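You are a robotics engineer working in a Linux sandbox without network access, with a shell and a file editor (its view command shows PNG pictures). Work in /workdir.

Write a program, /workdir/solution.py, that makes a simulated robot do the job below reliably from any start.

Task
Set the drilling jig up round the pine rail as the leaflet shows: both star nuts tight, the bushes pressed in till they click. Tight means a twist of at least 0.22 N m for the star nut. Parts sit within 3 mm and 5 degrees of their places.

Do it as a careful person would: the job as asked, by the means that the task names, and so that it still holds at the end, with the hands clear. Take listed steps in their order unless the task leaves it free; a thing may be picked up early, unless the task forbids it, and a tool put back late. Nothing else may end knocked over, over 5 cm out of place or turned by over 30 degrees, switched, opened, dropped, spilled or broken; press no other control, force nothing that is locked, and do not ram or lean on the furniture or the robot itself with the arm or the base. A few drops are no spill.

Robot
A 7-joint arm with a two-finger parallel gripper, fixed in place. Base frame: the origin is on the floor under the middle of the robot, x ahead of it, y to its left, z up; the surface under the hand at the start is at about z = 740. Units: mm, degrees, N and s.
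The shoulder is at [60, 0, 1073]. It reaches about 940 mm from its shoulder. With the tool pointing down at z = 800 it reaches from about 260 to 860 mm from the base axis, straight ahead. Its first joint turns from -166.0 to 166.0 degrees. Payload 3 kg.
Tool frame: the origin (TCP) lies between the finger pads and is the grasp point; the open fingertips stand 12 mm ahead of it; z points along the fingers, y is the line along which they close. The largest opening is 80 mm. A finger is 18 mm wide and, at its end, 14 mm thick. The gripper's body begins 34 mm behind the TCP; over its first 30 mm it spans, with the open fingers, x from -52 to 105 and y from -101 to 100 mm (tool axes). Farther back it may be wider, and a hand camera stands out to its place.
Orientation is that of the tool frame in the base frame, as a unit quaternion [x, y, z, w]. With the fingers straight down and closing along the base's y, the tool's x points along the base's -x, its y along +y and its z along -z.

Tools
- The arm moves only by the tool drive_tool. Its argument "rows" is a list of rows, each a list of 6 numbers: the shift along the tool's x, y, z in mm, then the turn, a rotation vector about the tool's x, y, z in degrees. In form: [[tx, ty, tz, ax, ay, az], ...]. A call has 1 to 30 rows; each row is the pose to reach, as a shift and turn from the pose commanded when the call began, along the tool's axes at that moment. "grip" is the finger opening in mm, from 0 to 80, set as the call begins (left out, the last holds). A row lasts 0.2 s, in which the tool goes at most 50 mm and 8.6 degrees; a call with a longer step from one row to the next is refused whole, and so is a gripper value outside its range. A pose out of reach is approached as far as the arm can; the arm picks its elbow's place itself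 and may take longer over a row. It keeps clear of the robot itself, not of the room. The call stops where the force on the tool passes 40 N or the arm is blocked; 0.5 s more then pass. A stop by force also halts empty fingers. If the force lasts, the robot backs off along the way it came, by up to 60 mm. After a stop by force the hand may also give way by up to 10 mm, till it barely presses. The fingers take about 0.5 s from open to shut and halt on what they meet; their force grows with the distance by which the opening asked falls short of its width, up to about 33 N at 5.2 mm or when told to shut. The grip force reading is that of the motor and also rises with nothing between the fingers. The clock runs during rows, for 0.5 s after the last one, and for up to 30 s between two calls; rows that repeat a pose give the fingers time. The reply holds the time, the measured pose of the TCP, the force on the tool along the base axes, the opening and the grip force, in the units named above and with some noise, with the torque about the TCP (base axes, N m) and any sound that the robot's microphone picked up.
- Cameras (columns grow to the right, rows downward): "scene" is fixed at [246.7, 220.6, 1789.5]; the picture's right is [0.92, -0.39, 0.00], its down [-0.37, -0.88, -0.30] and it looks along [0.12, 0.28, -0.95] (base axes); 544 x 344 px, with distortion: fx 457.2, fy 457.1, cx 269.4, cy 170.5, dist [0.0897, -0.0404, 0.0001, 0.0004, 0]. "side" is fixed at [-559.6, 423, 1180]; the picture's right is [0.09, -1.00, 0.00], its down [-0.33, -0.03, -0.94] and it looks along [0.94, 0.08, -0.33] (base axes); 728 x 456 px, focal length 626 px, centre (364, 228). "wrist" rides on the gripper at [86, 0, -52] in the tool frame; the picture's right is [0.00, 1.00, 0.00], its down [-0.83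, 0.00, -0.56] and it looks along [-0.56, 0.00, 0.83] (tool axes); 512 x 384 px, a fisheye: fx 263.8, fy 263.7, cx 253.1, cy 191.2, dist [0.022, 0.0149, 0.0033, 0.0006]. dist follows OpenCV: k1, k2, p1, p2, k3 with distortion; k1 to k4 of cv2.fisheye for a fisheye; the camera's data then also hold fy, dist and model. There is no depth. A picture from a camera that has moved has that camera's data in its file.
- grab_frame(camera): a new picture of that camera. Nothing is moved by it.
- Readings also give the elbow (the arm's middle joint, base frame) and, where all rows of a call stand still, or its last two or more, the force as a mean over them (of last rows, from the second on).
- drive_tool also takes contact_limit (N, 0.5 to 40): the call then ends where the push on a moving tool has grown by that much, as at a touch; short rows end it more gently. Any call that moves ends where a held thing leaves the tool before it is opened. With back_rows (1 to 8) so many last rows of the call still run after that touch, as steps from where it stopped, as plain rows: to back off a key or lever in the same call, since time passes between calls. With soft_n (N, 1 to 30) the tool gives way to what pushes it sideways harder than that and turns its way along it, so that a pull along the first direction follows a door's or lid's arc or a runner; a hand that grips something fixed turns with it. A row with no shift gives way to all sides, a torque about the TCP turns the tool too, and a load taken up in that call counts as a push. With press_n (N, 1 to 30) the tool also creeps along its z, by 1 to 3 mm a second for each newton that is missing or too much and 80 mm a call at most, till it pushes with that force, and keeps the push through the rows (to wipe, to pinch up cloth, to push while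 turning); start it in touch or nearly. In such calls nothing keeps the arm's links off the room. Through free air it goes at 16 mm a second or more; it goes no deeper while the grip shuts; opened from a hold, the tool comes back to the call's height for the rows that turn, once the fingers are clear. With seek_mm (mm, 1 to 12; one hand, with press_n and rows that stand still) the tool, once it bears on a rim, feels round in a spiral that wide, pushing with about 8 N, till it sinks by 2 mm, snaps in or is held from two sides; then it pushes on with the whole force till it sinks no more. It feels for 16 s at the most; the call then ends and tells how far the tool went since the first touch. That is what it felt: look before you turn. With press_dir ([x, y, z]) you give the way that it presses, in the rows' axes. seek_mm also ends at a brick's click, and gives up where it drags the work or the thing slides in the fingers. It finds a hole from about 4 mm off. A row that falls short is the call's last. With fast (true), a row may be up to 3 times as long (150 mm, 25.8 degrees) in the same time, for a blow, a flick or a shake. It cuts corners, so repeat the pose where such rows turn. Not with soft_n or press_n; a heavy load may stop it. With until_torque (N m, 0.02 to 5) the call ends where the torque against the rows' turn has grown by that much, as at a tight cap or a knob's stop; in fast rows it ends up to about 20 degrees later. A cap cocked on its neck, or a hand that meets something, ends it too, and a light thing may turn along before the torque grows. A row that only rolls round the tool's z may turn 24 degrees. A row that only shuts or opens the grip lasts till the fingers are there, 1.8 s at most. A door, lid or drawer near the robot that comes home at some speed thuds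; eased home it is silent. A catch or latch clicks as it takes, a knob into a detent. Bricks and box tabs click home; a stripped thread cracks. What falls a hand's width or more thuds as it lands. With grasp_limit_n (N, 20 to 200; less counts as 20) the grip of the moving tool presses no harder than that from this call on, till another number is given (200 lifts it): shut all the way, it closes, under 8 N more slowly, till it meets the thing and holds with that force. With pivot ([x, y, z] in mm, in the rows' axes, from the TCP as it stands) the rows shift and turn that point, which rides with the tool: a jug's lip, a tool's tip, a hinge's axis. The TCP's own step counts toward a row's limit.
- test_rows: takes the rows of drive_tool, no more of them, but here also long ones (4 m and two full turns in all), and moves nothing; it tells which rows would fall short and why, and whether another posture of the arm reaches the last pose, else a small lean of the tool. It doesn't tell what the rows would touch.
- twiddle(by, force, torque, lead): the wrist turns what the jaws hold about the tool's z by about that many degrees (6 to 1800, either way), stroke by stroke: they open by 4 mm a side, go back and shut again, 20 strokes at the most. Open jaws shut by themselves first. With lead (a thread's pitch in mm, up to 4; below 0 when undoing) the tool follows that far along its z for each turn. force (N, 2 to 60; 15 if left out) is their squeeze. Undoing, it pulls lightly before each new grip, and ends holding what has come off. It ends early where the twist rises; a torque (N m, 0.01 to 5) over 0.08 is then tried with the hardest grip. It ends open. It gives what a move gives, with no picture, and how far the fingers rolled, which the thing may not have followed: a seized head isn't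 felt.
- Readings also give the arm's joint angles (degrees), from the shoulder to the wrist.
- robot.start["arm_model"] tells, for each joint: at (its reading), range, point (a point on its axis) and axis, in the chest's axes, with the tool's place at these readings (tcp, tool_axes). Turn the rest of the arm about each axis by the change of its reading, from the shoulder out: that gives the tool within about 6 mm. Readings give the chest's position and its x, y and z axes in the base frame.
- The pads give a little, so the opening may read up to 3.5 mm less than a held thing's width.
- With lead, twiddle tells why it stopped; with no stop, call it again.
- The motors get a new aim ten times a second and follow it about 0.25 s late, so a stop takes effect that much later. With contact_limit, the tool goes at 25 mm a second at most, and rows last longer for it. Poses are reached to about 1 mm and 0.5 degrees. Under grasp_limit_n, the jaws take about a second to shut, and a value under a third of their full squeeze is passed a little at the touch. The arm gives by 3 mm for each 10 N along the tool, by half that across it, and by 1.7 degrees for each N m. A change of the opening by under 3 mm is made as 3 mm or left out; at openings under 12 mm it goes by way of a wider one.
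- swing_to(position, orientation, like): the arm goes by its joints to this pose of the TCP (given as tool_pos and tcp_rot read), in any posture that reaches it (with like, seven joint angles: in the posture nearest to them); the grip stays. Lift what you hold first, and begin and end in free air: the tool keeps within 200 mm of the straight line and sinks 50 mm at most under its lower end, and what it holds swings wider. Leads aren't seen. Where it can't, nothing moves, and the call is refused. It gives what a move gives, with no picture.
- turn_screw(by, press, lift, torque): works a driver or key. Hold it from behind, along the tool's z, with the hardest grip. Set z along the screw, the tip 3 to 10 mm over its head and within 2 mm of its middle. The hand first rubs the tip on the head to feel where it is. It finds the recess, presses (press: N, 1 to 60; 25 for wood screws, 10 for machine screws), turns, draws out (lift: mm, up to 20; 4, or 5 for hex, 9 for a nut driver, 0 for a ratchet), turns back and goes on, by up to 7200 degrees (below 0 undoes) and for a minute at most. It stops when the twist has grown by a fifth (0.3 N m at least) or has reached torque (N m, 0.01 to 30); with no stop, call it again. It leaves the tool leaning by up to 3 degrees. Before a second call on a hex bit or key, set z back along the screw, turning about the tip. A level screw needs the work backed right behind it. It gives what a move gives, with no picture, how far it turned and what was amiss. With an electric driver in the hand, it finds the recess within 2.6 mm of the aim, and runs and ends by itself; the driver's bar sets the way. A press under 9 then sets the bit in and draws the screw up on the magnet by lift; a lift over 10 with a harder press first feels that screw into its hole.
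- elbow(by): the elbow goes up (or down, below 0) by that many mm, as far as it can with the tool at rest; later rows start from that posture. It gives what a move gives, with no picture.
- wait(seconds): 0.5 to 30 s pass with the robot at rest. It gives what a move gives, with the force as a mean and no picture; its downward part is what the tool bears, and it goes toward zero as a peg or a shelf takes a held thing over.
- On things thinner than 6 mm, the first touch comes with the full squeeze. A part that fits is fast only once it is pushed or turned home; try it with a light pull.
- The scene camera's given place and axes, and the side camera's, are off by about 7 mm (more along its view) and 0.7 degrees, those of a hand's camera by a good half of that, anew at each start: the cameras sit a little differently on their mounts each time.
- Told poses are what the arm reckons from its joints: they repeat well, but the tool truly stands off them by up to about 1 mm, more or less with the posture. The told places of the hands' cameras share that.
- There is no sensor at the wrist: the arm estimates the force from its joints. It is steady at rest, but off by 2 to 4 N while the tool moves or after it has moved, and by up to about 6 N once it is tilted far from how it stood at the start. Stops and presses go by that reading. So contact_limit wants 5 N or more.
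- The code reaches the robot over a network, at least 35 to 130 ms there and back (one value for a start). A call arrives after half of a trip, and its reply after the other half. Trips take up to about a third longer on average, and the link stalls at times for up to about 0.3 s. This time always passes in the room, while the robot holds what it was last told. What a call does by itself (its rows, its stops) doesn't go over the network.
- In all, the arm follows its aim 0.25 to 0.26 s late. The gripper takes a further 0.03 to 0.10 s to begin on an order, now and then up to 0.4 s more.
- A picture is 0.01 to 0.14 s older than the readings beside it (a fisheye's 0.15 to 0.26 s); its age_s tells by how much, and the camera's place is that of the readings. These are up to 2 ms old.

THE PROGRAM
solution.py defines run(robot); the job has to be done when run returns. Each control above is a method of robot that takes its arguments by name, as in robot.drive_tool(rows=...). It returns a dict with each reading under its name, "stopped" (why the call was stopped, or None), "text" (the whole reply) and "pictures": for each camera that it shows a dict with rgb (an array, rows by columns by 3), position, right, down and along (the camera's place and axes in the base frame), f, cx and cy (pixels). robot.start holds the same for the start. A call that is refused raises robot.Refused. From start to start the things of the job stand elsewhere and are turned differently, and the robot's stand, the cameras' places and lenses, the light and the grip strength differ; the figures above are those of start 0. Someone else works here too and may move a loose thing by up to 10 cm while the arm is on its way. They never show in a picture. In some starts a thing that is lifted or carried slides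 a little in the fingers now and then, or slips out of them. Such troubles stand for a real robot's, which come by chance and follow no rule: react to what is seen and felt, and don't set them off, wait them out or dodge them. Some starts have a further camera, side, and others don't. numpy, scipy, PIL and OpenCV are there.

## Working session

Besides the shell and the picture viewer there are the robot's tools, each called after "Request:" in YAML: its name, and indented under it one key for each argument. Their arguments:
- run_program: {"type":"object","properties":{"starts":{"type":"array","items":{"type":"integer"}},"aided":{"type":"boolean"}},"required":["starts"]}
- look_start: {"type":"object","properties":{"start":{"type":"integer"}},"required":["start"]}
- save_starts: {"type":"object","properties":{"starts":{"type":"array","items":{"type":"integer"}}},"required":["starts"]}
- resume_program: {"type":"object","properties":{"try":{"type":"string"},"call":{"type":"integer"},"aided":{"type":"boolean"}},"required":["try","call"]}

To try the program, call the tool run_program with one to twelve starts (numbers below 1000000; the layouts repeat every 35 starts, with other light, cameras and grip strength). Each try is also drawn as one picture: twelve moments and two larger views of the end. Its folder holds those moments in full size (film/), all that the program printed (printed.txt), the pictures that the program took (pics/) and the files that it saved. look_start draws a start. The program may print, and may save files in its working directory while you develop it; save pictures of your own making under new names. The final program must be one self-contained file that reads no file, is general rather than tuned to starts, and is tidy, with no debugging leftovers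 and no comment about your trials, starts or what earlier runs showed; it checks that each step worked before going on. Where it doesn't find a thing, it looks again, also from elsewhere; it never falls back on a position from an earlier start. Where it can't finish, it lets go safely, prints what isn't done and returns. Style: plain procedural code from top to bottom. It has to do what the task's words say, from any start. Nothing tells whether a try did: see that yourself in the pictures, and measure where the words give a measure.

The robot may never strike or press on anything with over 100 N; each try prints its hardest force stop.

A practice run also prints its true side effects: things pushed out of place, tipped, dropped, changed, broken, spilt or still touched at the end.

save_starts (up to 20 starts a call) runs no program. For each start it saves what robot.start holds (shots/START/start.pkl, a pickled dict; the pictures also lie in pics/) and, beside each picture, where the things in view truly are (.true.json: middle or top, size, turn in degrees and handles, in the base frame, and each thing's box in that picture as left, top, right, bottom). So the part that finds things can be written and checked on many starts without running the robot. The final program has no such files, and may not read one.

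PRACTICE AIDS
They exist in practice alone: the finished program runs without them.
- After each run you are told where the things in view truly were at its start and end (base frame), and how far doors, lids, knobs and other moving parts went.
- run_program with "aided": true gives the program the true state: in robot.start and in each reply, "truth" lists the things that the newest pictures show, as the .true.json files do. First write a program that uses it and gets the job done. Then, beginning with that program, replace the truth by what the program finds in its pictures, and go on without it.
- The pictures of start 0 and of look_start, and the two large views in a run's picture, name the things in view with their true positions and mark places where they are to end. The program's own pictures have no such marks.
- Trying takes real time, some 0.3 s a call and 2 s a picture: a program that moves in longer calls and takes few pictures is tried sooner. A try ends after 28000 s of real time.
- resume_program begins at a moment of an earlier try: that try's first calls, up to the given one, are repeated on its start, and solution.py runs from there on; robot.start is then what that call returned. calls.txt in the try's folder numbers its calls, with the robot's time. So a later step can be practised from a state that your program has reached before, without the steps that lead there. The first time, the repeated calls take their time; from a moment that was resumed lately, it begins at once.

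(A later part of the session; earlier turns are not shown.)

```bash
# ---------------------------------------------------------------- handling the parts

# What is fitted, in the leaflet's order: the part, its seat and the heading of the hand there.
STEPS = ([('pad', (s * PAD_X, 0, DECK), 90) for s in SIDES] + [('stop', (x, y, DECK), 90) for x, y in STOP_PLACES]
         + [('sleeve', (s * STUD_X, 0, DECK), 90) for s in SIDES] + [('rail', (0, 0, 28), 180), ('plate', (0, 0, 48), 180)]
         + [('nut', (s * STUD_X, 0, 58), 90) for s in SIDES] + [('bush', (s * BUSH_X, 0, 49), 90 - s * 90) for s in SIDES])
PROUD = {'nut': 7.5, 'bush': 1.5}  # how far these stand over their seats before they are screwed down or pressed in
LOWEST_BY_STUD = STUD_TOP - 34 + 1.2  # the least height of the tool with its body over a stud
TRIES = [(0, 0), (0, 0.9), (0, -0.9), (0.9, 0), (-0.9, 0), (1.2, 1.3), (-1.2, -1.3), (-1.2, 1.3), (1.2, -1.3)]


def holding(world):
    """Whether the part is still between the fingers."""
    held = world['held']
    if held and not (abs(world['opening'] - held['width']) < 4.5 and 'left' not in (world['reading']['stopped'] or '')):
        print('The', held['kind'], 'has slipped out of the fingers.')
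        world['lost'], world['held'] = here(world)[:2], None
        note(world, world['robot'].wait(seconds=2))
        rise_clear(world)
    return world['held'] is not None


def rise_clear(world, rise=HOVER):
    glide(world, [raised(here(world), rise)], pace=15)


def let_go(world, spare=10):
    """Opens the fingers and takes the hand up. The part is then counted as loose where it was left."""
    held, world['held'] = world['held'], None
    thing = {'kind': held['kind'], 'pose': world['tool'] @ held['pose'], 'score': 0.7, 'shown': 1, 'distance': 300}
    stand(world, 3, grip=min(80, world['opening'] + spare))
    rise_clear(world)
    world['loose'].append(thing)
    world['lost'] = here(world)[:2]
    return thing


def measure_hold(world, wide):
    """Fits the held part's pose in the fingers to a new picture. Tells whether the part was made out."""
    held = world['held']
    kind, view = held['kind'], look(world)
    centre = carry(held['pose'], (0, 0, SIZE[kind][2] / 2)) * (0, 1, 1)
    fits = []
    for spread, slide, pitch in [(0.12, 0, 0), (1, 0, 0)] + [(1, z, a) for z, a in ((4, 0), (-4, 0), (0, 10), (0, -10))] * wide:
        def placing(numbers):
            shift, turn = numbers[:3] + (0, 0, slide), numbers[3:] + (0, pitch, 0)
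            return pose(centre + shift, turn) @ pose(-centre) @ held['pose']
        sight = (view, PARTS[kind]['shape'], lambda numbers: view['tool'] @ placing(numbers), hand_cover(view))
        numbers, share, _ = fit_edges(world, [sight], [3, 0.3, 3 * spread, 0.3, 6 * spread, 0.3], [8, 5, 3, 2, 2], 1.0)
        fits.append((share + 0.06 * (spread < 1), placing(numbers)))
    share, held['pose'] = max(fits, key=lambda fit: fit[0])
    return share > 0.45


def pick_up(world, thing):
    """Looks at a part from just over it, grips it and lifts it. Returns the grasp, or None."""
    kind, looked = thing['kind'], False
    for _ in range(5):
        grasp = plan_grasp(world, thing)
        if grasp is None:
            forget(world, thing)
            return None
        stance, hover = grasp['stance'], raised(grasp['stance'], HOVER)
        if looked and gap(world, hand_pose(hover)) < 16:
            break
        travel(world, hover, grasp['opening'])
        near = [other for other in take_in(world, look(world))
                if other['kind'] == kind and np.linalg.norm(place_of(other) - place_of(thing)) < 130]
        if not near:
            forget(world, thing)
            world['lost'] = place_of(thing)[:2]
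            return None
        thing, looked = min(near, key=lambda other: np.linalg.norm(place_of(other) - place_of(thing))), True
    else:
        return None
    glide(world, [raised(stance, 40)], pace=15, grip=grasp['opening'])
    forget(world, thing)
    world['lost'] = place_of(thing)[:2]
    if not glide(world, [stance], pace=5, contact_limit=8) and here(world)[2] > stance[2] + 2:
        rise_clear(world)
        return None
    settle(world, stance)
    stand(world, 4, grip=0)
    held = inverse(world['tool']) @ grasp['pose']
    if abs(held[2, 2]) > 0.7 and kind in ROUND:
        held = held @ pose(turn=(0, 0, bearing(inverse(held)[:3, :3] @ (-1, 0, 0))))
    elif grasp['direct'] and held[0, 0] > 0:
        held = held @ pose(turn=(0, 0, 180))
    held[1, 3] -= middle(kind, held)[1]
    world['held'] = {'kind': kind, 'pose': held, 'width': world['opening'], 'roll': stance[5]}
    if abs(world['opening'] - grasp['width']) > 5 or not measure_hold(world, False):
        forget(world, let_go(world, grasp['opening'] - world['opening'] + 8))
        return None
    rise_clear(world, 30)
    return grasp if holding(world) else None


def put_down(world, lean):
    """Puts the held part on bare table, turning it toward upright."""
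    kind = world['held']['kind']
    stance = plan_rest(world, rest_lean(kind, world['held']['pose'], lean)[0])
    if stance is None:
        stance = plan_rest(world, lean)
    if stance is None:
        stance = raised(here(world), -lowest(kind, world['tool'] @ world['held']['pose']))
    travel(world, raised(stance, 35))
    if holding(world):
        glide(world, [raised(stance, -0.5)], pace=4, contact_limit=6)
    if holding(world):
        let_go(world, 16)


def seat_stance(world, seat, aside=(0, 0)):
    """The stance that brings the held part on to its seat."""
    kind, place, heading = seat
    frame = pose(np.add(place, (*aside, PROUD.get(kind, 0))), (0, 0, heading))
    return stance_of(frame @ inverse(world['held']['pose']))


def insert(world, seat):
    """Takes the held part over its seat and lowers it on to it, feeling for the way in. Tells whether it went in."""
    kind = seat[0]
    above = PARTS[kind]['rise'] + 5
    travel(world, raised(seat_stance(world, seat), above + 5))
    if not holding(world) or not measure_hold(world, True):
        return False
    for aside in TRIES if kind == 'pad' else TRIES[:3]:
        stance = seat_stance(world, seat, aside)
        if abs(stance[4]) > 12 or abs(stance[2] - seat[1][2] - PROUD.get(kind, 0) - PARTS[kind]['hold']) > 5:
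            return False
        glide(world, [raised(stance, above)], pace=6)
        settle(world, raised(stance, above))
        end = raised(stance, max(-1.0, LOWEST_BY_STUD - stance[2]) if kind == 'pad' else -1.0)
        glide(world, [end], pace=3, contact_limit=6)
        if holding(world) and kind != 'pad' and here(world)[2] > stance[2] + 1.5:
            stand(world, press_n=10, seek_mm=2.5, press_dir=[float(value) for value in -world['tool'][2, :3]])
        if not holding(world):
            return False
        if here(world)[2] < max(end[2] + 1.2, stance[2] + (2.2 if kind in PROUD else 1.6)):
            return True
        glide(world, [np.r_[here(world)[:2], stance[2] + above, stance[3:]]], pace=6)
        if not holding(world) or not measure_hold(world, True):
            return False
    return False


def tighten(world, seat):
    """Spins a nut down its stud, then turns it on till the twist is well over what the leaflet asks."""
    robot, level = world['robot'], seat[1][2] + PARTS['nut']['hold']
    for _ in range(7):
        if not note(world, robot.twiddle(by=1800, torque=0.3, lead=1.25))['stopped']:
            tidy_elbow(world)
            continue
        heading = min(here(world)[3] + np.arange(0, 360, 60), key=lambda heading: abs(wrap(heading - seat[2] - 30)))
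        glide(world, [np.r_[seat[1][:2], level, heading, 0, 0]], grip=56)
        width = stand(world, 4, grip=0)['gripper_width']
        twists, forced = [], False
        while width > 30 and len(twists) < 50 and not forced and not (len(twists) > 11 and np.mean(twists[-8:]) > 0.4):
            reply = note(world, robot.drive_tool(rows=[[0, 0, 0, 0, 0, 1.0]] * 2))
            twists.append(reply['torque'][2])
            forced = len(twists) > 8 and reply['gripper_width'] > width + 0.7
        stand(world, 3, grip=56)
        if width < 30 or (len(twists) < 50 and np.mean(twists[-8:]) > 0.25):
            return width > 30
    return False


def press_home(world, seat):
    """Presses a bush in with the shut fingertips till it clicks."""
    top = np.r_[np.add(seat[1], (0, 0, SIZE['bush'][2] + 12)), seat[2], 0, 0]
    for _ in range(3):
        if 'snap' in world['heard'] or 'click' in world['heard']:
            return True
        glide(world, [raised(top, 20)], pace=15, grip=0)
        glide(world, [raised(top, -3)], pace=3, contact_limit=6)
        pressed = 0.0
        while pressed < 24 and not ('snap' in world['heard'] or 'click' in world['heard']):
            step = 2.0 if world['reading']['ft_force'][2] < 16 else 1.0
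            pressed += step
            if note(world, world['robot'].drive_tool(rows=[[0, 0, step, 0, 0, 0]] * 2))['stopped']:
                break
        glide(world, [raised(top, 40)], pace=10)
    return 'snap' in world['heard'] or 'click' in world['heard']


def seated(world, seat, proud=0.0):
    """Looks at a seat. Returns the pose of the part that is on it or near it, if any, and whether it is home."""
    kind, place, heading = seat
    frame = pose(np.add(place, (0, 0, proud)), (0, 0, heading))
    travel(world, np.r_[np.add(place, (0, 0, PARTS[kind]['hold'] + HOVER)), heading, 0, 0], 70)
    view, known = look(world), solids(dict(world, loose=[]))
    fits = []
    for rise, yaw in [(rise, yaw) for rise in (0, 4, 8) for yaw in ((0, 20, 40) if kind == 'nut' else (0,))]:
        def placing(numbers):
            return nudged(kind, frame, numbers[:3] + (0, 0, rise), numbers[3:] + (0, 0, yaw))
        numbers, share, _ = fit_edges(world, [(view, PARTS[kind]['shape'], placing, covers_of(view, known))],
                                      [0.6, 0.6, 3, 1, 1, 10 if kind == 'nut' else 2], [5, 3, 2, 2])
        fits.append((share + 0.05 * (rise == 0), placing(numbers)))
    share, found = max(fits, key=lambda fit: fit[0])
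    colour = colour_share(world, view, kind, found, known)
    if share < 0.5 or (colour is not None and colour < 0.35):
        return None, False
    miss = middle(kind, found) - middle(kind, frame)
    return found, np.linalg.norm(miss[:2]) < 2.4 and abs(miss[2]) < 2 and found[2, 2] > np.cos(np.radians(4))


def search(world, kind):
    """Looks for a part: round the place where it was last, then over the whole table."""
    place = world.pop('lost', None)
    if place is not None:
        for heading in (90, 170, 10):
            for lean in (-15, 0, 15):
                ahead = pose(turn=(0, 0, heading))[:2, 0]
                stance = camera_stance(world, np.r_[place - (110 + 4 * lean) * ahead, 230], heading, lean)
                if reachable(world, stance, relief(solids(world))):
                    travel(world, stance, 80)
                    take_in(world, look(world))
                    break
            if sum(thing['kind'] == kind for thing in world['loose']) >= missing(world, kind):
                return
    for view in survey(world):
        take_in(world, view)


def choose(world, seat):
    """The loose part to fit next: of those most surely seen, the one that is easiest to take."""
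    kind = seat[0]
    if sum(thing['kind'] == kind for thing in world['loose']) < missing(world, kind):
        search(world, kind)
    things = sorted((thing for thing in world['loose'] if thing['kind'] == kind), key=merit, reverse=True)
    plans = [(plan_grasp(world, thing), thing) for thing in things[:missing(world, kind)]]
    costs = [(plan['cost'] + 0.05 * np.linalg.norm(place_of(thing) - here(world)[:3]), thing) for plan, thing in plans if plan]
    return min(costs, key=lambda item: item[0])[1] if costs else None


def fit_part(world, seat):
    """Does one step of the leaflet for one seat, trying again after mishaps. Tells whether it is done."""
    kind, in_vain = seat[0], 0
    for _ in range(12):
        thing = choose(world, seat)
        if thing is None:
            in_vain += 1
            if in_vain > 2:
                return False
            world['loose'] = [other for other in world['loose'] if other['kind'] != kind]
            continue
        grasp = pick_up(world, thing)
        if grasp is None:
            continue
        world['heard'] = ''
        if not (grasp['direct'] and insert(world, seat)):
            if world['held']:
                put_down(world, grasp['stance'][4])
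            continue
        done = kind != 'nut' or tighten(world, seat)
        forget(world, let_go(world))
        if kind == 'bush':
            done = seated(world, seat, PROUD[kind])[1] and press_home(world, seat)
        found, home = seated(world, seat)
        if done and home:
            world['fitted'].append({'kind': kind, 'pose': found})
            world.pop('lost', None)
            return True
        if found is not None:
            world['loose'].append({'kind': kind, 'pose': found, 'score': 0.9, 'shown': 1, 'distance': 150})
    return False


def run(robot):
    world = begin(robot)
    left = list(STEPS)
    try:
        if take_stock(world):
            while left and fit_part(world, left[0]):
                left.pop(0)
        else:
            print('The jig was not found.')
        if world['held']:
            put_down(world, here(world)[4])
        glide(world, [raised(here(world), max(0, 220 - here(world)[2]))], grip=80)
    except robot.Refused as refusal:
        print('The robot refused a move:', refusal)
    print('Not done: ' + ', '.join(seat[0] for seat in left) + '.' if left else 'The jig is set up.')
E
cat > dev/tail.py <<'E'


# ================= development tail
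import pickle, time as _time, traceback as _tb
_run = run
def _show(t): return f"{t['kind']}{place_of(t).round(1).tolist()} up{t['pose'][2,2]:.2f} yaw{bearing(t['pose'][:3,0]):.0f} s{t.get('score',0):.2f}"
_LOG = []
_OUT = []
def _say(*a):
    _OUT.append(' '.join(str(x) for x in a))
def _wrap(name, after):
    f = globals()[name]
    def g(world, *a, **k):
        pre = dict(held=world['held'] and dict(world['held']))
        r = f(world, *a, **k)
        s = after(world, a, r, pre)
        if s is not None: _say(f"[{len(_LOG)} {world['reading']['time']:.0f}s] {name}:", s)
        return r
    globals()[name] = g
def _r(x, n=1): return np.round(np.array(x, float), n).tolist()
def _hold(w, a, r, pre):
    h0, h1 = pre['held']['pose'], w['held']['pose']; k = w['held']['kind']
    return f"{r} d{_r(middle(k,h1)-middle(k,h0))} turn{_r(turn_of(h1@inverse(h0)))} open {w['opening']}"
_wrap('calibrate', lambda w, a, r, p: f"share {r:.2f} mount {_r(w['mount'][:3,3])} z0 {inverse(w['origin'])[2,3]:.1f}")
_wrap('find_leaflet', lambda w, a, r, p: f"{_r(r[:2,3],0)} {bearing(r[:3,0]):.0f}")
_wrap('take_stock', lambda w, a, r, p: f"{r} " + '; '.join(_show(t) for t in w['loose']))
_wrap('measure_hold', _hold)
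_wrap('pick_up', lambda w, a, r, p: _show(a[0]) + (' FAILED' if r is None else f" -> {_r(r['stance'])} direct={r['direct']} m{r['margin']} cost {r['cost']:.0f}"))
_wrap('put_down', lambda w, a, r, p: f"{_r(here(w))}")
_wrap('insert', lambda w, a, r, p: f"{r} " + (f"off {_r(here(w)-seat_stance(w,a[0]))}" if w['held'] else 'LOST'))
_wrap('tighten', lambda w, a, r, p: f"{r} {_r(here(w))}")
_wrap('press_home', lambda w, a, r, p: f"{r}")
_wrap('search', lambda w, a, r, p: '; '.join(_show(t) for t in w['loose'] if t['kind'] == a[0]))
_wrap('seated', lambda w, a, r, p: f"{a[0][0]} {r[1]} " + ('NONE' if r[0] is None else f"{_r(r[0][:3,3]-a[0][1])} tilt {np.degrees(np.arccos(min(1,r[0][2,2]))):.1f}"))
_wrap('travel', lambda w, a, r, p: None if r else f"SHORT of {_r(a[0])} at {_r(here(w))}")
class _Robot:
    def __init__(s, robot): s.r = robot; s.start = robot.start; s.Refused = robot.Refused
    def __getattr__(s, name):
        def call(**k):
            r = getattr(s.r, name)(**k)
            _LOG.append((name, k, r))
            st = r.get('stopped')
            if (st and 'as much as was asked' not in st and 'twist at' not in st) or r.get('heard'): _say(f"[{len(_LOG)}]   {name} {(st or '')[:90]} {r.get('heard') or ''}")
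            return r
        return call
def run(robot):
    t0 = _time.process_time()
    try: _run(_Robot(robot))
    except Exception: _say(_tb.format_exc()); print('CRASH')
    finally:
        if not hasattr(robot, 'replay'):
            pickle.dump((robot.start, _LOG), open('replay.pkl', 'wb'))
            open('trace.txt', 'w').write('\n'.join(_OUT) + f'\ncpu {_time.process_time()-t0:.0f}\n')
E
cat > mk.sh <<'E'
#!/bin/sh
cd /workdir
if [ "$1" = clean ]; then cat src/*.py > solution.py; else cat src/*.py dev/tail.py > solution.py; fi
python3 -c "import ast;ast.parse(open('solution.py').read())" && wc -l solution.py
E
chmod +x mk.sh; ./mk.sh
cat > dev/p5.py <<'E'
exec(open('dev/common.py').read())
for s in (0,4,16,24,26,32):
    W,J,V=load(f'runs/008_start{s}');J0=inverse(W['origin'])@J
    rebase(W,J@pose((6,-8,0),(0,0,2)),V);t0=time.time()
    sh=calibrate(W,V[1:7],V[7:]);M,J1=pickle.load(open(f'runs/008_start{s}/cal.pkl','rb'))
    print(s,round(sh,2),(W['origin']@J1)[:3,3].round(1),turn_of(W['origin']@J1).round(2),(inverse(M)@W['mount'])[:3,3].round(1),turn_of(inverse(M)@W['mount']).round(2))
    chart_table(W,V[1:7]);F=find_leaflet(W,V[1:7]);print('  ',F[:2,3].round(),round(time.time()-t0,1))
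    W['fixed'] = [(BASE + TABS, np.eye(4), 'grey'), (RACKS, np.eye(4), 'table'),(LEAFLET, F, 'print')]
    for v in V[1:]: take_in(W,v)
    T=[(KN[t['name']],carry(W['origin'],t['centre']),t) for t in truth(s) if t['name'] in KN]
    out=[]
    for k,c,t in T:
        m=[x for x in W['loose'] if x['kind']==k and np.linalg.norm(middle(k,x['pose'])-c)<15]
        if not m: print('   MISSING',k,c.round())
        else:
            x=m[0];x['ok']=1;out.append(f"{k}:{np.linalg.norm(middle(k,x['pose'])-c):.1f}/{x['score']:.2f}"+('' if x['pose'][2,2]>.9 else 'LYING'))
    print('  ',*out,round(time.time()-t0,1))
    for x in W['loose']:
        if 'ok' not in x: print('   EXTRA',show(x))
    for x in W['loose']:
        t0=time.time();g=plan_grasp(W,x)
        if not g or not g['direct'] or g['margin']<7: print('   plan',show(x),int(radius(W,place_of(x))),g and (g['stance'].round().tolist(),g['direct'],g['margin'],int(g['cost'])),round(time.time()-t0,1))
E
python3 dev/p5.py
```

```text
1446 solution.py
0 0.95 [-0.   0.   0.1] [0.   0.   0.27] [ 0.7 -0.2  0.1] [-0.03 -0.19  0.21]
   [ 97. 191.] 0.9
   pad:1.5/0.97 pad:2.1/0.92 stop:1.1/0.89 stop:0.6/0.99 stop:2.4/0.98 rail:1.6/0.99 sleeve:2.7/0.94 sleeve:1.2/0.97 plate:2.4/1.01 bush:0.9/0.95 bush:1.8/0.83 nut:0.5/0.96 nut:0.3/0.94 7.5
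   EXTRA stop[-736.1, 55.1, 14.8] up0.00 yaw131 s0.65 v0.87 d594
   EXTRA sleeve[-756.1, 40.7, 11.9] up0.00 yaw-139 s0.68 v0.59 d611
   EXTRA bush[-741.1, 57.3, 11.8] up0.00 yaw-18 s0.65 v1.00 d599
   EXTRA stop[-502.3, 63.8, 14.8] up0.00 yaw-135 s0.62 v0.97 d515
   plan stop[-736.1, 55.1, 14.8] up0.00 yaw131 s0.65 v0.87 d594 1093 None 0.5
   plan sleeve[-756.1, 40.7, 11.9] up0.00 yaw-139 s0.68 v0.59 d611 1101 None 0.5
   plan bush[-741.1, 57.3, 11.8] up0.00 yaw-18 s0.65 v1.00 d599 1099 None 0.3
   plan stop[-502.3, 63.8, 14.8] up0.00 yaw-135 s0.62 v0.97 d515 921 None 0.5
   plan stop[-253.5, 139.3, 13.5] up1.00 yaw0 s0.98 v1.00 d356 831 ([-254.0, 139.0, 21.0, 150.0, 20.0, 0.0], False, 7, 119) 0.3
   plan plate[-1.1, 123.0, 19.0] up1.00 yaw180 s1.01 v0.68 d166 727 ([-1.0, 123.0, 28.0, -180.0, 0.0, -9.0], False, 7, 132) 0.2
4 0.93 [-0.  -0.  -0.2] [0.   0.   0.11] [ 0.2  0.5 -0.2] [ 0.13 -0.05  0.09]
   [-74. 241.] 0.8
   MISSING stop [-360.   74.   13.]
   pad:0.7/0.97 pad:2.1/0.91 stop:3.5/0.97 stop:1.3/0.97 rail:0.6/0.99 sleeve:0.7/0.88 sleeve:2.4/0.95 plate:1.4/1.02 bush:2.1/0.89LYING bush:2.7/0.90 nut:1.7/0.97 nut:2.3/1.01 7.3
   EXTRA stop[-739.5, 47.4, 14.8] up0.00 yaw-169 s0.73 v0.69 d599
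   EXTRA bush[-741.2, 48.4, 11.8] up0.00 yaw163 s0.68 v0.88 d605
   EXTRA sleeve[-544.8, 298.3, 11.9] up0.00 yaw175 s0.65 v0.65 d706
   EXTRA sleeve[-45.1, -330.4, 11.9] up0.00 yaw-100 s0.65 v1.00 d478
   plan stop[-739.5, 47.4, 14.8] up0.00 yaw-169 s0.73 v0.69 d599 1092 None 0.5
   plan bush[-741.2, 48.4, 11.8] up0.00 yaw163 s0.68 v0.88 d605 1094 None 0.3
   plan stop[180.2, 249.8, 13.5] up1.00 yaw0 s0.97 v1.00 d376 838 ([180.0, 250.0, 21.0, 135.0, 30.0, 0.0], False, 2, 151) 0.2
   plan sleeve[-544.8, 298.3, 11.9] up0.00 yaw175 s0.65 v0.65 d706 1125 None 0.5
   plan pad[-262.4, 183.9, 6.0] up1.00 yaw-140 s0.91 v1.00 d451 874 ([-258.0, 179.0, 17.0, -50.0, -30.0, 0.0], False, 7, 137) 0.2
   plan sleeve[-45.1, -330.4, 11.9] up0.00 yaw-100 s0.65 v1.00 d478 322 ([-48.0, -330.0, 17.0, -190.0, -45.0, 0.0], np.False_, 7, 182) 0.1
   plan bush[168.7, -31.4, 11.8] up0.00 yaw-7 s0.89 v1.00 d265 557 None 0.1
16 0.95 [ 0.  -0.  -0.5] [0.   0.   0.03] [ 0.4  0.3 -0.5] [ 0.03 -0.1   0.01]
   [ 44. 261.] 0.7
   pad:1.9/0.99 pad:1.4/0.90 stop:1.1/0.99 stop:3.1/0.91 stop:2.3/1.00 rail:1.7/1.01 sleeve:1.7/0.93 sleeve:2.2/0.92 plate:1.3/1.01 bush:2.1/0.96 bush:1.6/0.99 nut:2.7/0.95 nut:2.7/0.93 7.8
   EXTRA stop[-739.7, 53.5, 14.8] up0.00 yaw-170 s0.69 v0.59 d597
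   EXTRA bush[-743.3, 56.1, 11.5] up1.00 yaw0 s0.71 v0.73 d603
   plan stop[-739.7, 53.5, 14.8] up0.00 yaw-170 s0.69 v0.59 d597 1048 None 0.5
   plan bush[-743.3, 56.1, 11.5] up1.00 yaw0 s0.71 v0.73 d603 1052 None 1.4
   plan nut[308.1, 141.3, 14.0] up1.00 yaw55 s0.93 v1.00 d473 822 ([308.0, 141.0, 26.0, 55.0, 10.0, 0.0], False, 7, 111) 0.1
   plan stop[54.4, 191.3, 13.5] up1.00 yaw0 s0.99 v1.00 d260 830 ([54.0, 191.0, 21.0, 90.0, 10.0, 0.0], False, 7, 112) 0.2
   plan stop[-132.7, 181.4, 13.5] up1.00 yaw0 s1.00 v0.72 d242 839 ([-133.0, 181.0, 21.0, 135.0, 20.0, 0.0], False, 7, 119) 0.3
24 0.95 [-0.  -0.  -0.2] [ 0.    0.   -0.09] [-0.5  0.4 -0.2] [ 0.1   0.11 -0.06]
   [ 66. 233.] 0.7
   MISSING sleeve [-242.  -75.   16.]
   pad:1.0/0.94 pad:0.9/0.97 stop:1.7/0.93 stop:1.4/1.00 stop:1.6/0.98 rail:1.7/0.97 sleeve:2.2/0.90 plate:0.5/1.02 bush:2.3/0.91 bush:1.0/0.96 nut:1.9/0.96 nut:0.4/0.96 6.6
   EXTRA bush[-745.0, 52.4, 11.8] up0.00 yaw151 s0.67 v0.83 d606
   EXTRA sleeve[-700.9, 58.1, 11.9] up0.00 yaw-115 s0.64 v0.65 d536
   EXTRA sleeve[70.1, 69.8, 11.9] up0.00 yaw-104 s0.68 v0.70 d379
   EXTRA sleeve[-273.2, -327.0, 11.9] up0.00 yaw-87 s0.66 v1.00 d558
   plan bush[-745.0, 52.4, 11.8] up0.00 yaw151 s0.67 v0.83 d606 945 None 0.1
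   plan sleeve[-700.9, 58.1, 11.9] up0.00 yaw-115 s0.64 v0.65 d536 914 None 0.2
   plan rail[-259.8, 271.9, 10.0] up1.00 yaw72 s0.97 v0.59 d465 836 ([-260.0, 272.0, 17.0, 72.0, 20.0, 0.0], False, 7, 121) 0.2
   plan sleeve[70.1, 69.8, 11.9] up0.00 yaw-104 s0.68 v0.70 d379 595 None 0.1
   plan sleeve[-273.2, -327.0, 11.9] up0.00 yaw-87 s0.66 v1.00 d558 340 ([-270.0, -327.0, 17.0, -177.0, -45.0, 0.0], np.False_, 7, 177) 0.1
26 0.92 [ 0.  -0.1 -0.3] [ 0.    0.   -0.23] [ 0.1  0.5 -0.2] [ 0.11 -0.01 -0.24]
   [-340.  433.] 0.8
   pad:2.2/0.94 pad:1.4/0.98 stop:1.6/0.94 stop:1.0/0.94 stop:1.2/0.98 rail:1.5/0.94 sleeve:1.3/0.94 sleeve:0.6/0.85 plate:0.8/1.01 bush:2.1/0.97 bush:1.9/0.85 nut:1.6/0.98 nut:2.1/0.94 7.9
   EXTRA stop[-739.7, 53.4, 14.8] up0.00 yaw176 s0.74 v0.68 d592
   EXTRA sleeve[-53.0, 204.7, 11.9] up0.00 yaw-148 s0.88 v1.00 d519
   EXTRA sleeve[-712.3, 124.7, 11.9] up0.00 yaw-163 s0.62 v1.00 d599
   EXTRA sleeve[-238.8, -330.5, 11.9] up0.00 yaw-89 s0.72 v0.61 d364
   EXTRA bush[-745.3, 53.5, 11.8] up0.00 yaw160 s0.72 v0.80 d598
   EXTRA sleeve[10.9, 363.9, 11.9] up0.00 yaw-105 s0.78 v1.00 d470
   EXTRA sleeve[79.6, 221.1, 11.9] up0.00 yaw-79 s0.92 v0.91 d515
   EXTRA sleeve[202.4, 285.6, 11.9] up0.00 yaw170 s0.66 v0.83 d480
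   EXTRA bush[233.2, 340.7, 11.8] up0.00 yaw-109 s0.71 v1.00 d541
   EXTRA bush[145.4, 311.8, 11.8] up0.00 yaw8 s0.64 v0.90 d427
   EXTRA sleeve[-54.6, 62.7, 27.9] up0.00 yaw-53 s0.66 v0.61 d201
   plan stop[-739.7, 53.4, 14.8] up0.00 yaw176 s0.74 v0.68 d592 879 None 0.8
   plan sleeve[-53.0, 204.7, 11.9] up0.00 yaw-148 s0.88 v1.00 d519 745 ([-53.0, 205.0, 15.0, 32.0, 10.0, 0.0], np.False_, 7, 203) 0.2
   plan sleeve[-712.3, 124.7, 11.9] up0.00 yaw-163 s0.62 v1.00 d599 910 None 0.4
   plan sleeve[-238.8, -330.5, 11.9] up0.00 yaw-89 s0.72 v0.61 d364 256 ([-236.0, -330.0, 17.0, -179.0, -45.0, 0.0], np.False_, 7, 187) 0.1
   plan bush[-745.3, 53.5, 11.8] up0.00 yaw160 s0.72 v0.80 d598 884 None 0.4
   plan sleeve[10.9, 363.9, 11.9] up0.00 yaw-105 s0.78 v1.00 d470 909 None 0.9
   plan sleeve[79.6, 221.1, 11.9] up0.00 yaw-79 s0.92 v0.91 d515 779 ([83.0, 222.0, 17.0, -169.0, -45.0, 0.0], np.False_, 7, 192) 0.1
   plan sleeve[202.4, 285.6, 11.9] up0.00 yaw170 s0.66 v0.83 d480 875 None 0.8
   plan bush[233.2, 340.7, 11.8] up0.00 yaw-109 s0.71 v1.00 d541 937 None 0.4
   plan bush[145.4, 311.8, 11.8] up0.00 yaw8 s0.64 v0.90 d427 883 None 0.4
   plan sleeve[-54.6, 62.7, 27.9] up0.00 yaw-53 s0.66 v0.61 d201 603 ([-52.0, 65.0, 33.0, -143.0, 30.0, 0.0], np.False_, 2, 154) 0.1
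32 0.96 [ 0.  -0.   0.1] [0.   0.   0.11] [0.1 0.5 0.1] [ 0.15 -0.04  0.1 ]
   [-335.  435.] 0.8
   MISSING stop [191. 171.  13.]
   MISSING stop [407. -14.  13.]
   MISSING plate [ -0. 123.  19.]
   MISSING bush [ 98. 175.  11.]
   MISSING bush [283. -39.  11.]
   MISSING nut [  28. -125.   14.]
   MISSING nut [257. 125.  14.]
   pad:1.6/0.99 pad:2.3/0.93 stop:2.9/0.98 rail:1.4/0.99 sleeve:2.7/0.92 sleeve:2.3/0.87 5.2
   EXTRA stop[-732.4, 52.5, 14.8] up0.00 yaw-179 s0.65 v0.65 d594
   EXTRA sleeve[-69.7, 376.9, 11.9] up0.00 yaw105 s0.81 v0.54 d492
   EXTRA sleeve[-698.6, 50.1, 11.9] up0.00 yaw-82 s0.67 v0.57 d532
   EXTRA sleeve[50.7, 229.9, 11.9] up0.00 yaw-83 s0.75 v1.00 d379
   EXTRA sleeve[-156.5, -41.9, 11.9] up0.00 yaw-172 s0.76 v0.67 d370
   EXTRA sleeve[-53.4, 78.2, 11.9] up0.00 yaw-88 s0.77 v0.96 d227
   EXTRA plate[-23.9, 123.3, 19.0] up1.00 yaw180 s0.92 v0.77 d170
   plan stop[-732.4, 52.5, 14.8] up0.00 yaw-179 s0.65 v0.65 d594 822 ([-732.0, 52.0, 16.0, -179.0, 20.0, -0.0], np.False_, 2, 226) 0.2
   plan sleeve[-69.7, 376.9, 11.9] up0.00 yaw105 s0.81 v0.54 d492 901 None 0.4
   plan sleeve[-698.6, 50.1, 11.9] up0.00 yaw-82 s0.67 v0.57 d532 796 ([-702.0, 50.0, 17.0, -172.0, 30.0, 0.0], np.False_, 7, 132) 0.1
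   plan sleeve[50.7, 229.9, 11.9] up0.00 yaw-83 s0.75 v1.00 d379 776 ([54.0, 230.0, 17.0, -173.0, -45.0, 0.0], np.False_, 7, 193) 0.1
   plan sleeve[-156.5, -41.9, 11.9] up0.00 yaw-172 s0.76 v0.67 d370 480 None 0.1
   plan sleeve[-53.4, 78.2, 11.9] up0.00 yaw-88 s0.77 v0.96 d227 606 ([-53.0, 78.0, 15.0, -268.0, 0.0, 0.0], np.False_, 2, 206) 0.1
   plan plate[-23.9, 123.3, 19.0] up1.00 yaw180 s0.92 v0.77 d170 656 ([-24.0, 123.0, 28.0, -180.0, 0.0, 0.0], True, 2, 38) 0.1
```

```bash
cd /workdir && ls && cat mk.sh && wc -l src/*.py dev/tail.py && cat src/a_head.py src/b_geom.py src/c_parts.py
```

```text
dev
mk.sh
pics
runs
shots
solution.py
src
src_old
start0
#!/bin/sh
cd /workdir
if [ "$1" = clean ]; then cat src/*.py > solution.py; else cat src/*.py dev/tail.py > solution.py; fi
python3 -c "import ast;ast.parse(open('solution.py').read())" && wc -l solution.py
   10 src/a_head.py
  147 src/b_geom.py
   67 src/c_parts.py
  147 src/d_cam.py
  168 src/e_move.py
  278 src/f_sight.py
  123 src/g_survey.py
  169 src/h_plan.py
  284 src/i_work.py
   53 dev/tail.py
 1446 total
"""Sets the drilling jig up round the pine rail, in the leaflet's order.

Lengths are in mm. A pose is a 4 x 4 matrix. The jig's frame lies on the table under the middle of the
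base, x along the rail, y toward the leaflet, z up. Everything is measured with the hand camera, by
fitting the edges of the parts' shapes to its pictures; the camera's mount is calibrated on the base.
"""
import cv2
import numpy as np
from scipy.spatial.transform import Rotation


# ---------------------------------------------------------------- poses and shapes

def pose(place=(0, 0, 0), turn=(0, 0, 0)):
    """Pose from a place and a rotation vector in degrees."""
    out = np.eye(4)
    out[:3, :3] = cv2.Rodrigues(np.radians(np.array(turn, float)))[0]
    out[:3, 3] = place
    return out


def inverse(frame):
    out = np.eye(4)
    out[:3, :3] = frame[:3, :3].T
    out[:3, 3] = -frame[:3, :3].T @ frame[:3, 3]
    return out


def carry(frame, points):
    return np.asarray(points, float) @ frame[:3, :3].T + frame[:3, 3]


def turn_of(frame):
    return Rotation.from_matrix(frame[:3, :3]).as_rotvec(degrees=True)


def bearing(vector):
    return np.degrees(np.arctan2(vector[1], vector[0]))


def wrap(angle, period=360):
    return (angle + period / 2) % period - period / 2


def unit(vectors):
    return vectors / (np.linalg.norm(vectors, axis=-1, keepdims=True) + 1e-12)


def rod(x, y, radius, low, high):
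    """An upright cylinder."""
    return {'at': np.array([x, y], float), 'radius': radius, 'low': low, 'high': high}


def slab(x, y, length, width, low, high):
    """An upright box."""
    return {'at': np.array([x, y], float), 'half': np.array([length, width]) / 2, 'low': low, 'high': high}


def hole(x, y, radius, low, high):
    """An upright bore, of which only the rims count."""
    return dict(rod(x, y, radius, low, high), hole=True)


def rim(piece, step):
    """Points round a piece's outline, about a step apart, and their outward normals."""
    if 'half' in piece:
        corners = np.array([[1, -1], [1, 1], [-1, 1], [-1, -1], [1, -1]]) * piece['half']
        points, normals = [], []
        for a, b in zip(corners[:-1], corners[1:]):
            count = max(2, int(np.linalg.norm(b - a) / step))
            points.append(a + (b - a) * ((np.arange(count) + 0.5) / count)[:, None])
            normals.append(np.tile(unit(np.array([b[1] - a[1], a[0] - b[0]])), (count, 1)))
        return np.vstack(points) + piece['at'], np.vstack(normals)
    angle = np.linspace(0, 2 * np.pi, max(12, int(7 * piece['radius'] / step)), endpoint=False)
    radius = piece['radius'] + piece.get('lobes', 0) * np.cos(6 * angle)
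    points = radius[:, None] * np.c_[np.cos(angle), np.sin(angle)]
    along = np.roll(points, -1, 0) - np.roll(points, 1, 0)
    return points + piece['at'], unit(np.c_[along[:, 1], -along[:, 0]])


def shape_points(shape, step=3):
    """Points on the upper and lower rims of a shape's solid pieces."""
    return np.vstack([np.c_[points, np.full(len(points), z)] for piece in shape if not piece.get('hole')
                      for points in rim(piece, step)[:1] for z in (piece['low'], piece['high'])])


def uprights(piece, eye):
    """The places and outward normals of a piece's upright edges that show from an eye."""
    if 'half' in piece:
        signs = np.array([[1, -1], [1, 1], [-1, 1], [-1, -1]])
        points = signs * piece['half'] + piece['at']
        facing = signs * (eye[:2] - points) > 0
        keep = facing.sum(1) == 1
        return points[keep], signs[keep] * 0.7071
    if 'lobes' in piece:
        points, normals = rim(piece, 0.5)
        facing = np.sum(normals * (eye[:2] - points), 1) > 0
        keep = (facing != np.roll(facing, 1)) & (np.linalg.norm(points - piece['at'], axis=1) > piece['radius'])
        return points[keep], normals[keep]
    away = eye[:2] - piece['at']
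    spread = np.arccos(min(1.0, piece['radius'] / (np.linalg.norm(away) + 1e-9)))
    angle = np.arctan2(away[1], away[0]) + np.array([-spread, spread] if spread > 0.5 else [])
    normals = np.c_[np.cos(angle), np.sin(angle)]
    return piece['at'] + piece['radius'] * normals, normals


def shape_edges(shape, eye, step):
    """Edge points of a shape seen from an eye: places, tangents, outward directions, whether on the outline."""
    found = []
    for piece in shape:
        points, normals = rim(piece, step)
        side = np.sum(normals * (eye[:2] - points), 1) > 0
        count = len(points)
        for z, sign in ((piece['high'], 1), (piece['low'], -1)):
            face = sign * (eye[2] - z) > 0
            keep = np.full(count, face) if piece.get('hole') else side | face
            outward = np.c_[normals, np.full(count, sign * (0.0 if face else 1.0))]
            block = np.c_[points, np.full(count, z), -normals[:, 1], normals[:, 0], np.zeros(count),
                          outward, (side != face) & (not piece.get('hole'))]
            found.append(block[keep])
        if not piece.get('hole'):
            levels = np.arange(piece['low'] + step / 2, piece['high'], step)
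            for point, normal in zip(*uprights(piece, eye)):
                block = np.tile(np.r_[point, 0, 0, 0, 1, normal, 0, 1], (len(levels), 1))
                block[:, 2] = levels
                found.append(block)
    table = np.vstack(found)
    return table[:, :3], table[:, 3:6], table[:, 6:9], table[:, 9] > 0


def entry(shape, frame, eye, points, grow=0.0):
    """How far along each line from the eye to a point it first meets the shape (1 at the point, inf if never)."""
    back = inverse(frame)
    start = carry(back, eye)
    line = carry(back, points) - start
    line[np.abs(line) < 1e-9] = 1e-9
    first = np.full(line.shape[:-1], np.inf)
    for piece in shape:
        if piece.get('hole'):
            continue
        origin = start[:2] - piece['at']
        a, b = (piece['low'] - grow - start[2]) / line[..., 2], (piece['high'] + grow - start[2]) / line[..., 2]
        near, far = np.minimum(a, b), np.maximum(a, b)
        if 'half' in piece:
            for k in (0, 1):
                half = piece['half'][k] + grow
                a, b = (-half - origin[k]) / line[..., k], (half - origin[k]) / line[..., k]
                near, far = np.maximum(near, np.minimum(a, b)), np.minimum(far, np.maximum(a, b))
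        else:
            square = line[..., 0] ** 2 + line[..., 1] ** 2
            middle = -(line[..., :2] @ origin) / square
            room = middle ** 2 - (origin @ origin - (piece['radius'] + grow) ** 2) / square
            root = np.sqrt(np.maximum(room, 0))
            near, far = np.maximum(near, middle - root), np.where(room > 0, np.minimum(far, middle + root), -1)
        first = np.where((near < far) & (far > 0), np.minimum(first, near), first)
    return first


# ---------------------------------------------------------------- the jig and its parts

TABLE_HEIGHT = 740.0
SIDES = (-1, 1)
DECK = 16.0
STUD_X, STUD_TOP = 113.0, 69.5
PAD_X, STOP_Y, BUSH_X = 62.0, 38.3, 70.0
STOP_PLACES = [(-PAD_X, STOP_Y), (PAD_X, STOP_Y), (0.0, -STOP_Y)]
BASE = ([slab(0, 0, 299.5, 129.5, 0, DECK)]
        + [rod(s * STUD_X, 0, 3.9, DECK, STUD_TOP) for s in SIDES]
        + [rod(s * PAD_X, t * 12, 2.8, DECK, 23.6) for s in SIDES for t in SIDES]
        + [rod(x, y, 3.9, DECK, 33) for x, y in STOP_PLACES])
TABS = [slab(s * 160, 0, 23, 24, 0, 5) for s in SIDES] + [rod(s * 160, 0, 5.5, 5, 9) for s in SIDES]
RACKS = ([slab(255, 23, 110, 42, 0, 14)] + [slab(s * 84, 123, 12, 56, 0, 14) for s in SIDES]
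         + [slab(s * 84, 123 + t * 24.5, 12, 7, 14, 20) for s in SIDES for t in SIDES])
# The leaflet is a tent card. Its frame lies in its bottom edge and leans back with its face.
LEAFLET_WIDTH, LEAFLET_LEAN = 420.0, 26.5
LEAFLET_FACE = [slab(0, 0.5, LEAFLET_WIDTH, 1, 0, 297)]
LEAFLET = [slab(0, 75, LEAFLET_WIDTH + 12, 150, 0, 300)]

# Each part stands on z = 0 of its own frame, the way up that it is fitted, with its length along x.
# rests: the turns about x in which it can lie on a level top. hold: the height of the grasp point when it
# is fitted. waist: where it is taken when it lies otherwise. rise: how far it goes down on to its seat.
PARTS = {
    'pad': dict(shape=[slab(0, 0, 41.8, 25.8, 0, 12)] + [hole(s * 12, 0, 3.4, 0, 12) for s in SIDES],
                colour='red', count=2, rests=(0, 90), hold=17, waist=6, rise=8),
    'stop': dict(shape=[rod(0, 0, 14.9, 0, 27)],
                 colour='black', count=3, rests=(0, 90), hold=21, waist=18, rise=17),
    'sleeve': dict(shape=[rod(0, 0, 11.9, 0, 32), hole(0, 0, 4.6, 0, 32)],
                   colour='grey', count=2, rests=(0, 90), hold=27, waist=19, rise=54),
    'rail': dict(shape=[slab(0, 0, 199.8, 44.8, 0, 20)],
                 colour='wood', count=1, rests=(0, 90), hold=17, waist=10, rise=20),
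    'plate': dict(shape=[slab(0, 0, 259.8, 39.8, 0, 10)] + [hole(s * STUD_X, 0, 4.4, 0, 10) for s in SIDES]
                  + [hole(s * BUSH_X, 0, 7.0, 0, 10) for s in SIDES],
                  colour='blue', count=1, rests=(0,), hold=13.5, waist=5, rise=22),
    'nut': dict(shape=[rod(0, 0, 9.5, 0, 15.5), dict(rod(0, 0, 17.5, 15.5, 28), lobes=2.2)],
                colour='yellow', count=2, rests=(0, 62, 90, 180), hold=26, waist=22, rise=5),
    'bush': dict(shape=[rod(0, 0, 6.5, 0, 9.5), rod(0, 0, 11.8, 9.5, 23)],
                 colour='yellow', count=2, rests=(0, 90, 180), hold=23, waist=17.5, rise=9),
}
ROUND = ('stop', 'sleeve', 'nut', 'bush')
HEADED = ('nut', 'bush')
POINTS = {kind: shape_points(part['shape']) for kind, part in PARTS.items()}
SIZE = {kind: np.ptp(points, axis=0) for kind, points in POINTS.items()}


def middle(kind, frame):
    return carry(frame, (0, 0, SIZE[kind][2] / 2))


def lowest(kind, frame):
    return carry(frame, POINTS[kind])[:, 2].min()


def resting(kind, rest, yaw, place):
    """The pose of a part that lies on a level top, its middle over a place of that top."""
    frame = pose(turn=(0, 0, yaw)) @ pose(turn=(rest, 0, 0))
    frame[:3, 3] = np.subtract(place, np.r_[middle(kind, frame)[:2], lowest(kind, frame)])
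    return frame


def nudged(kind, frame, shift, turn):
    """A part's pose, shifted and turned about its middle."""
    centre = middle(kind, frame)
    return pose(centre + shift, turn) @ pose(-centre) @ frame
```

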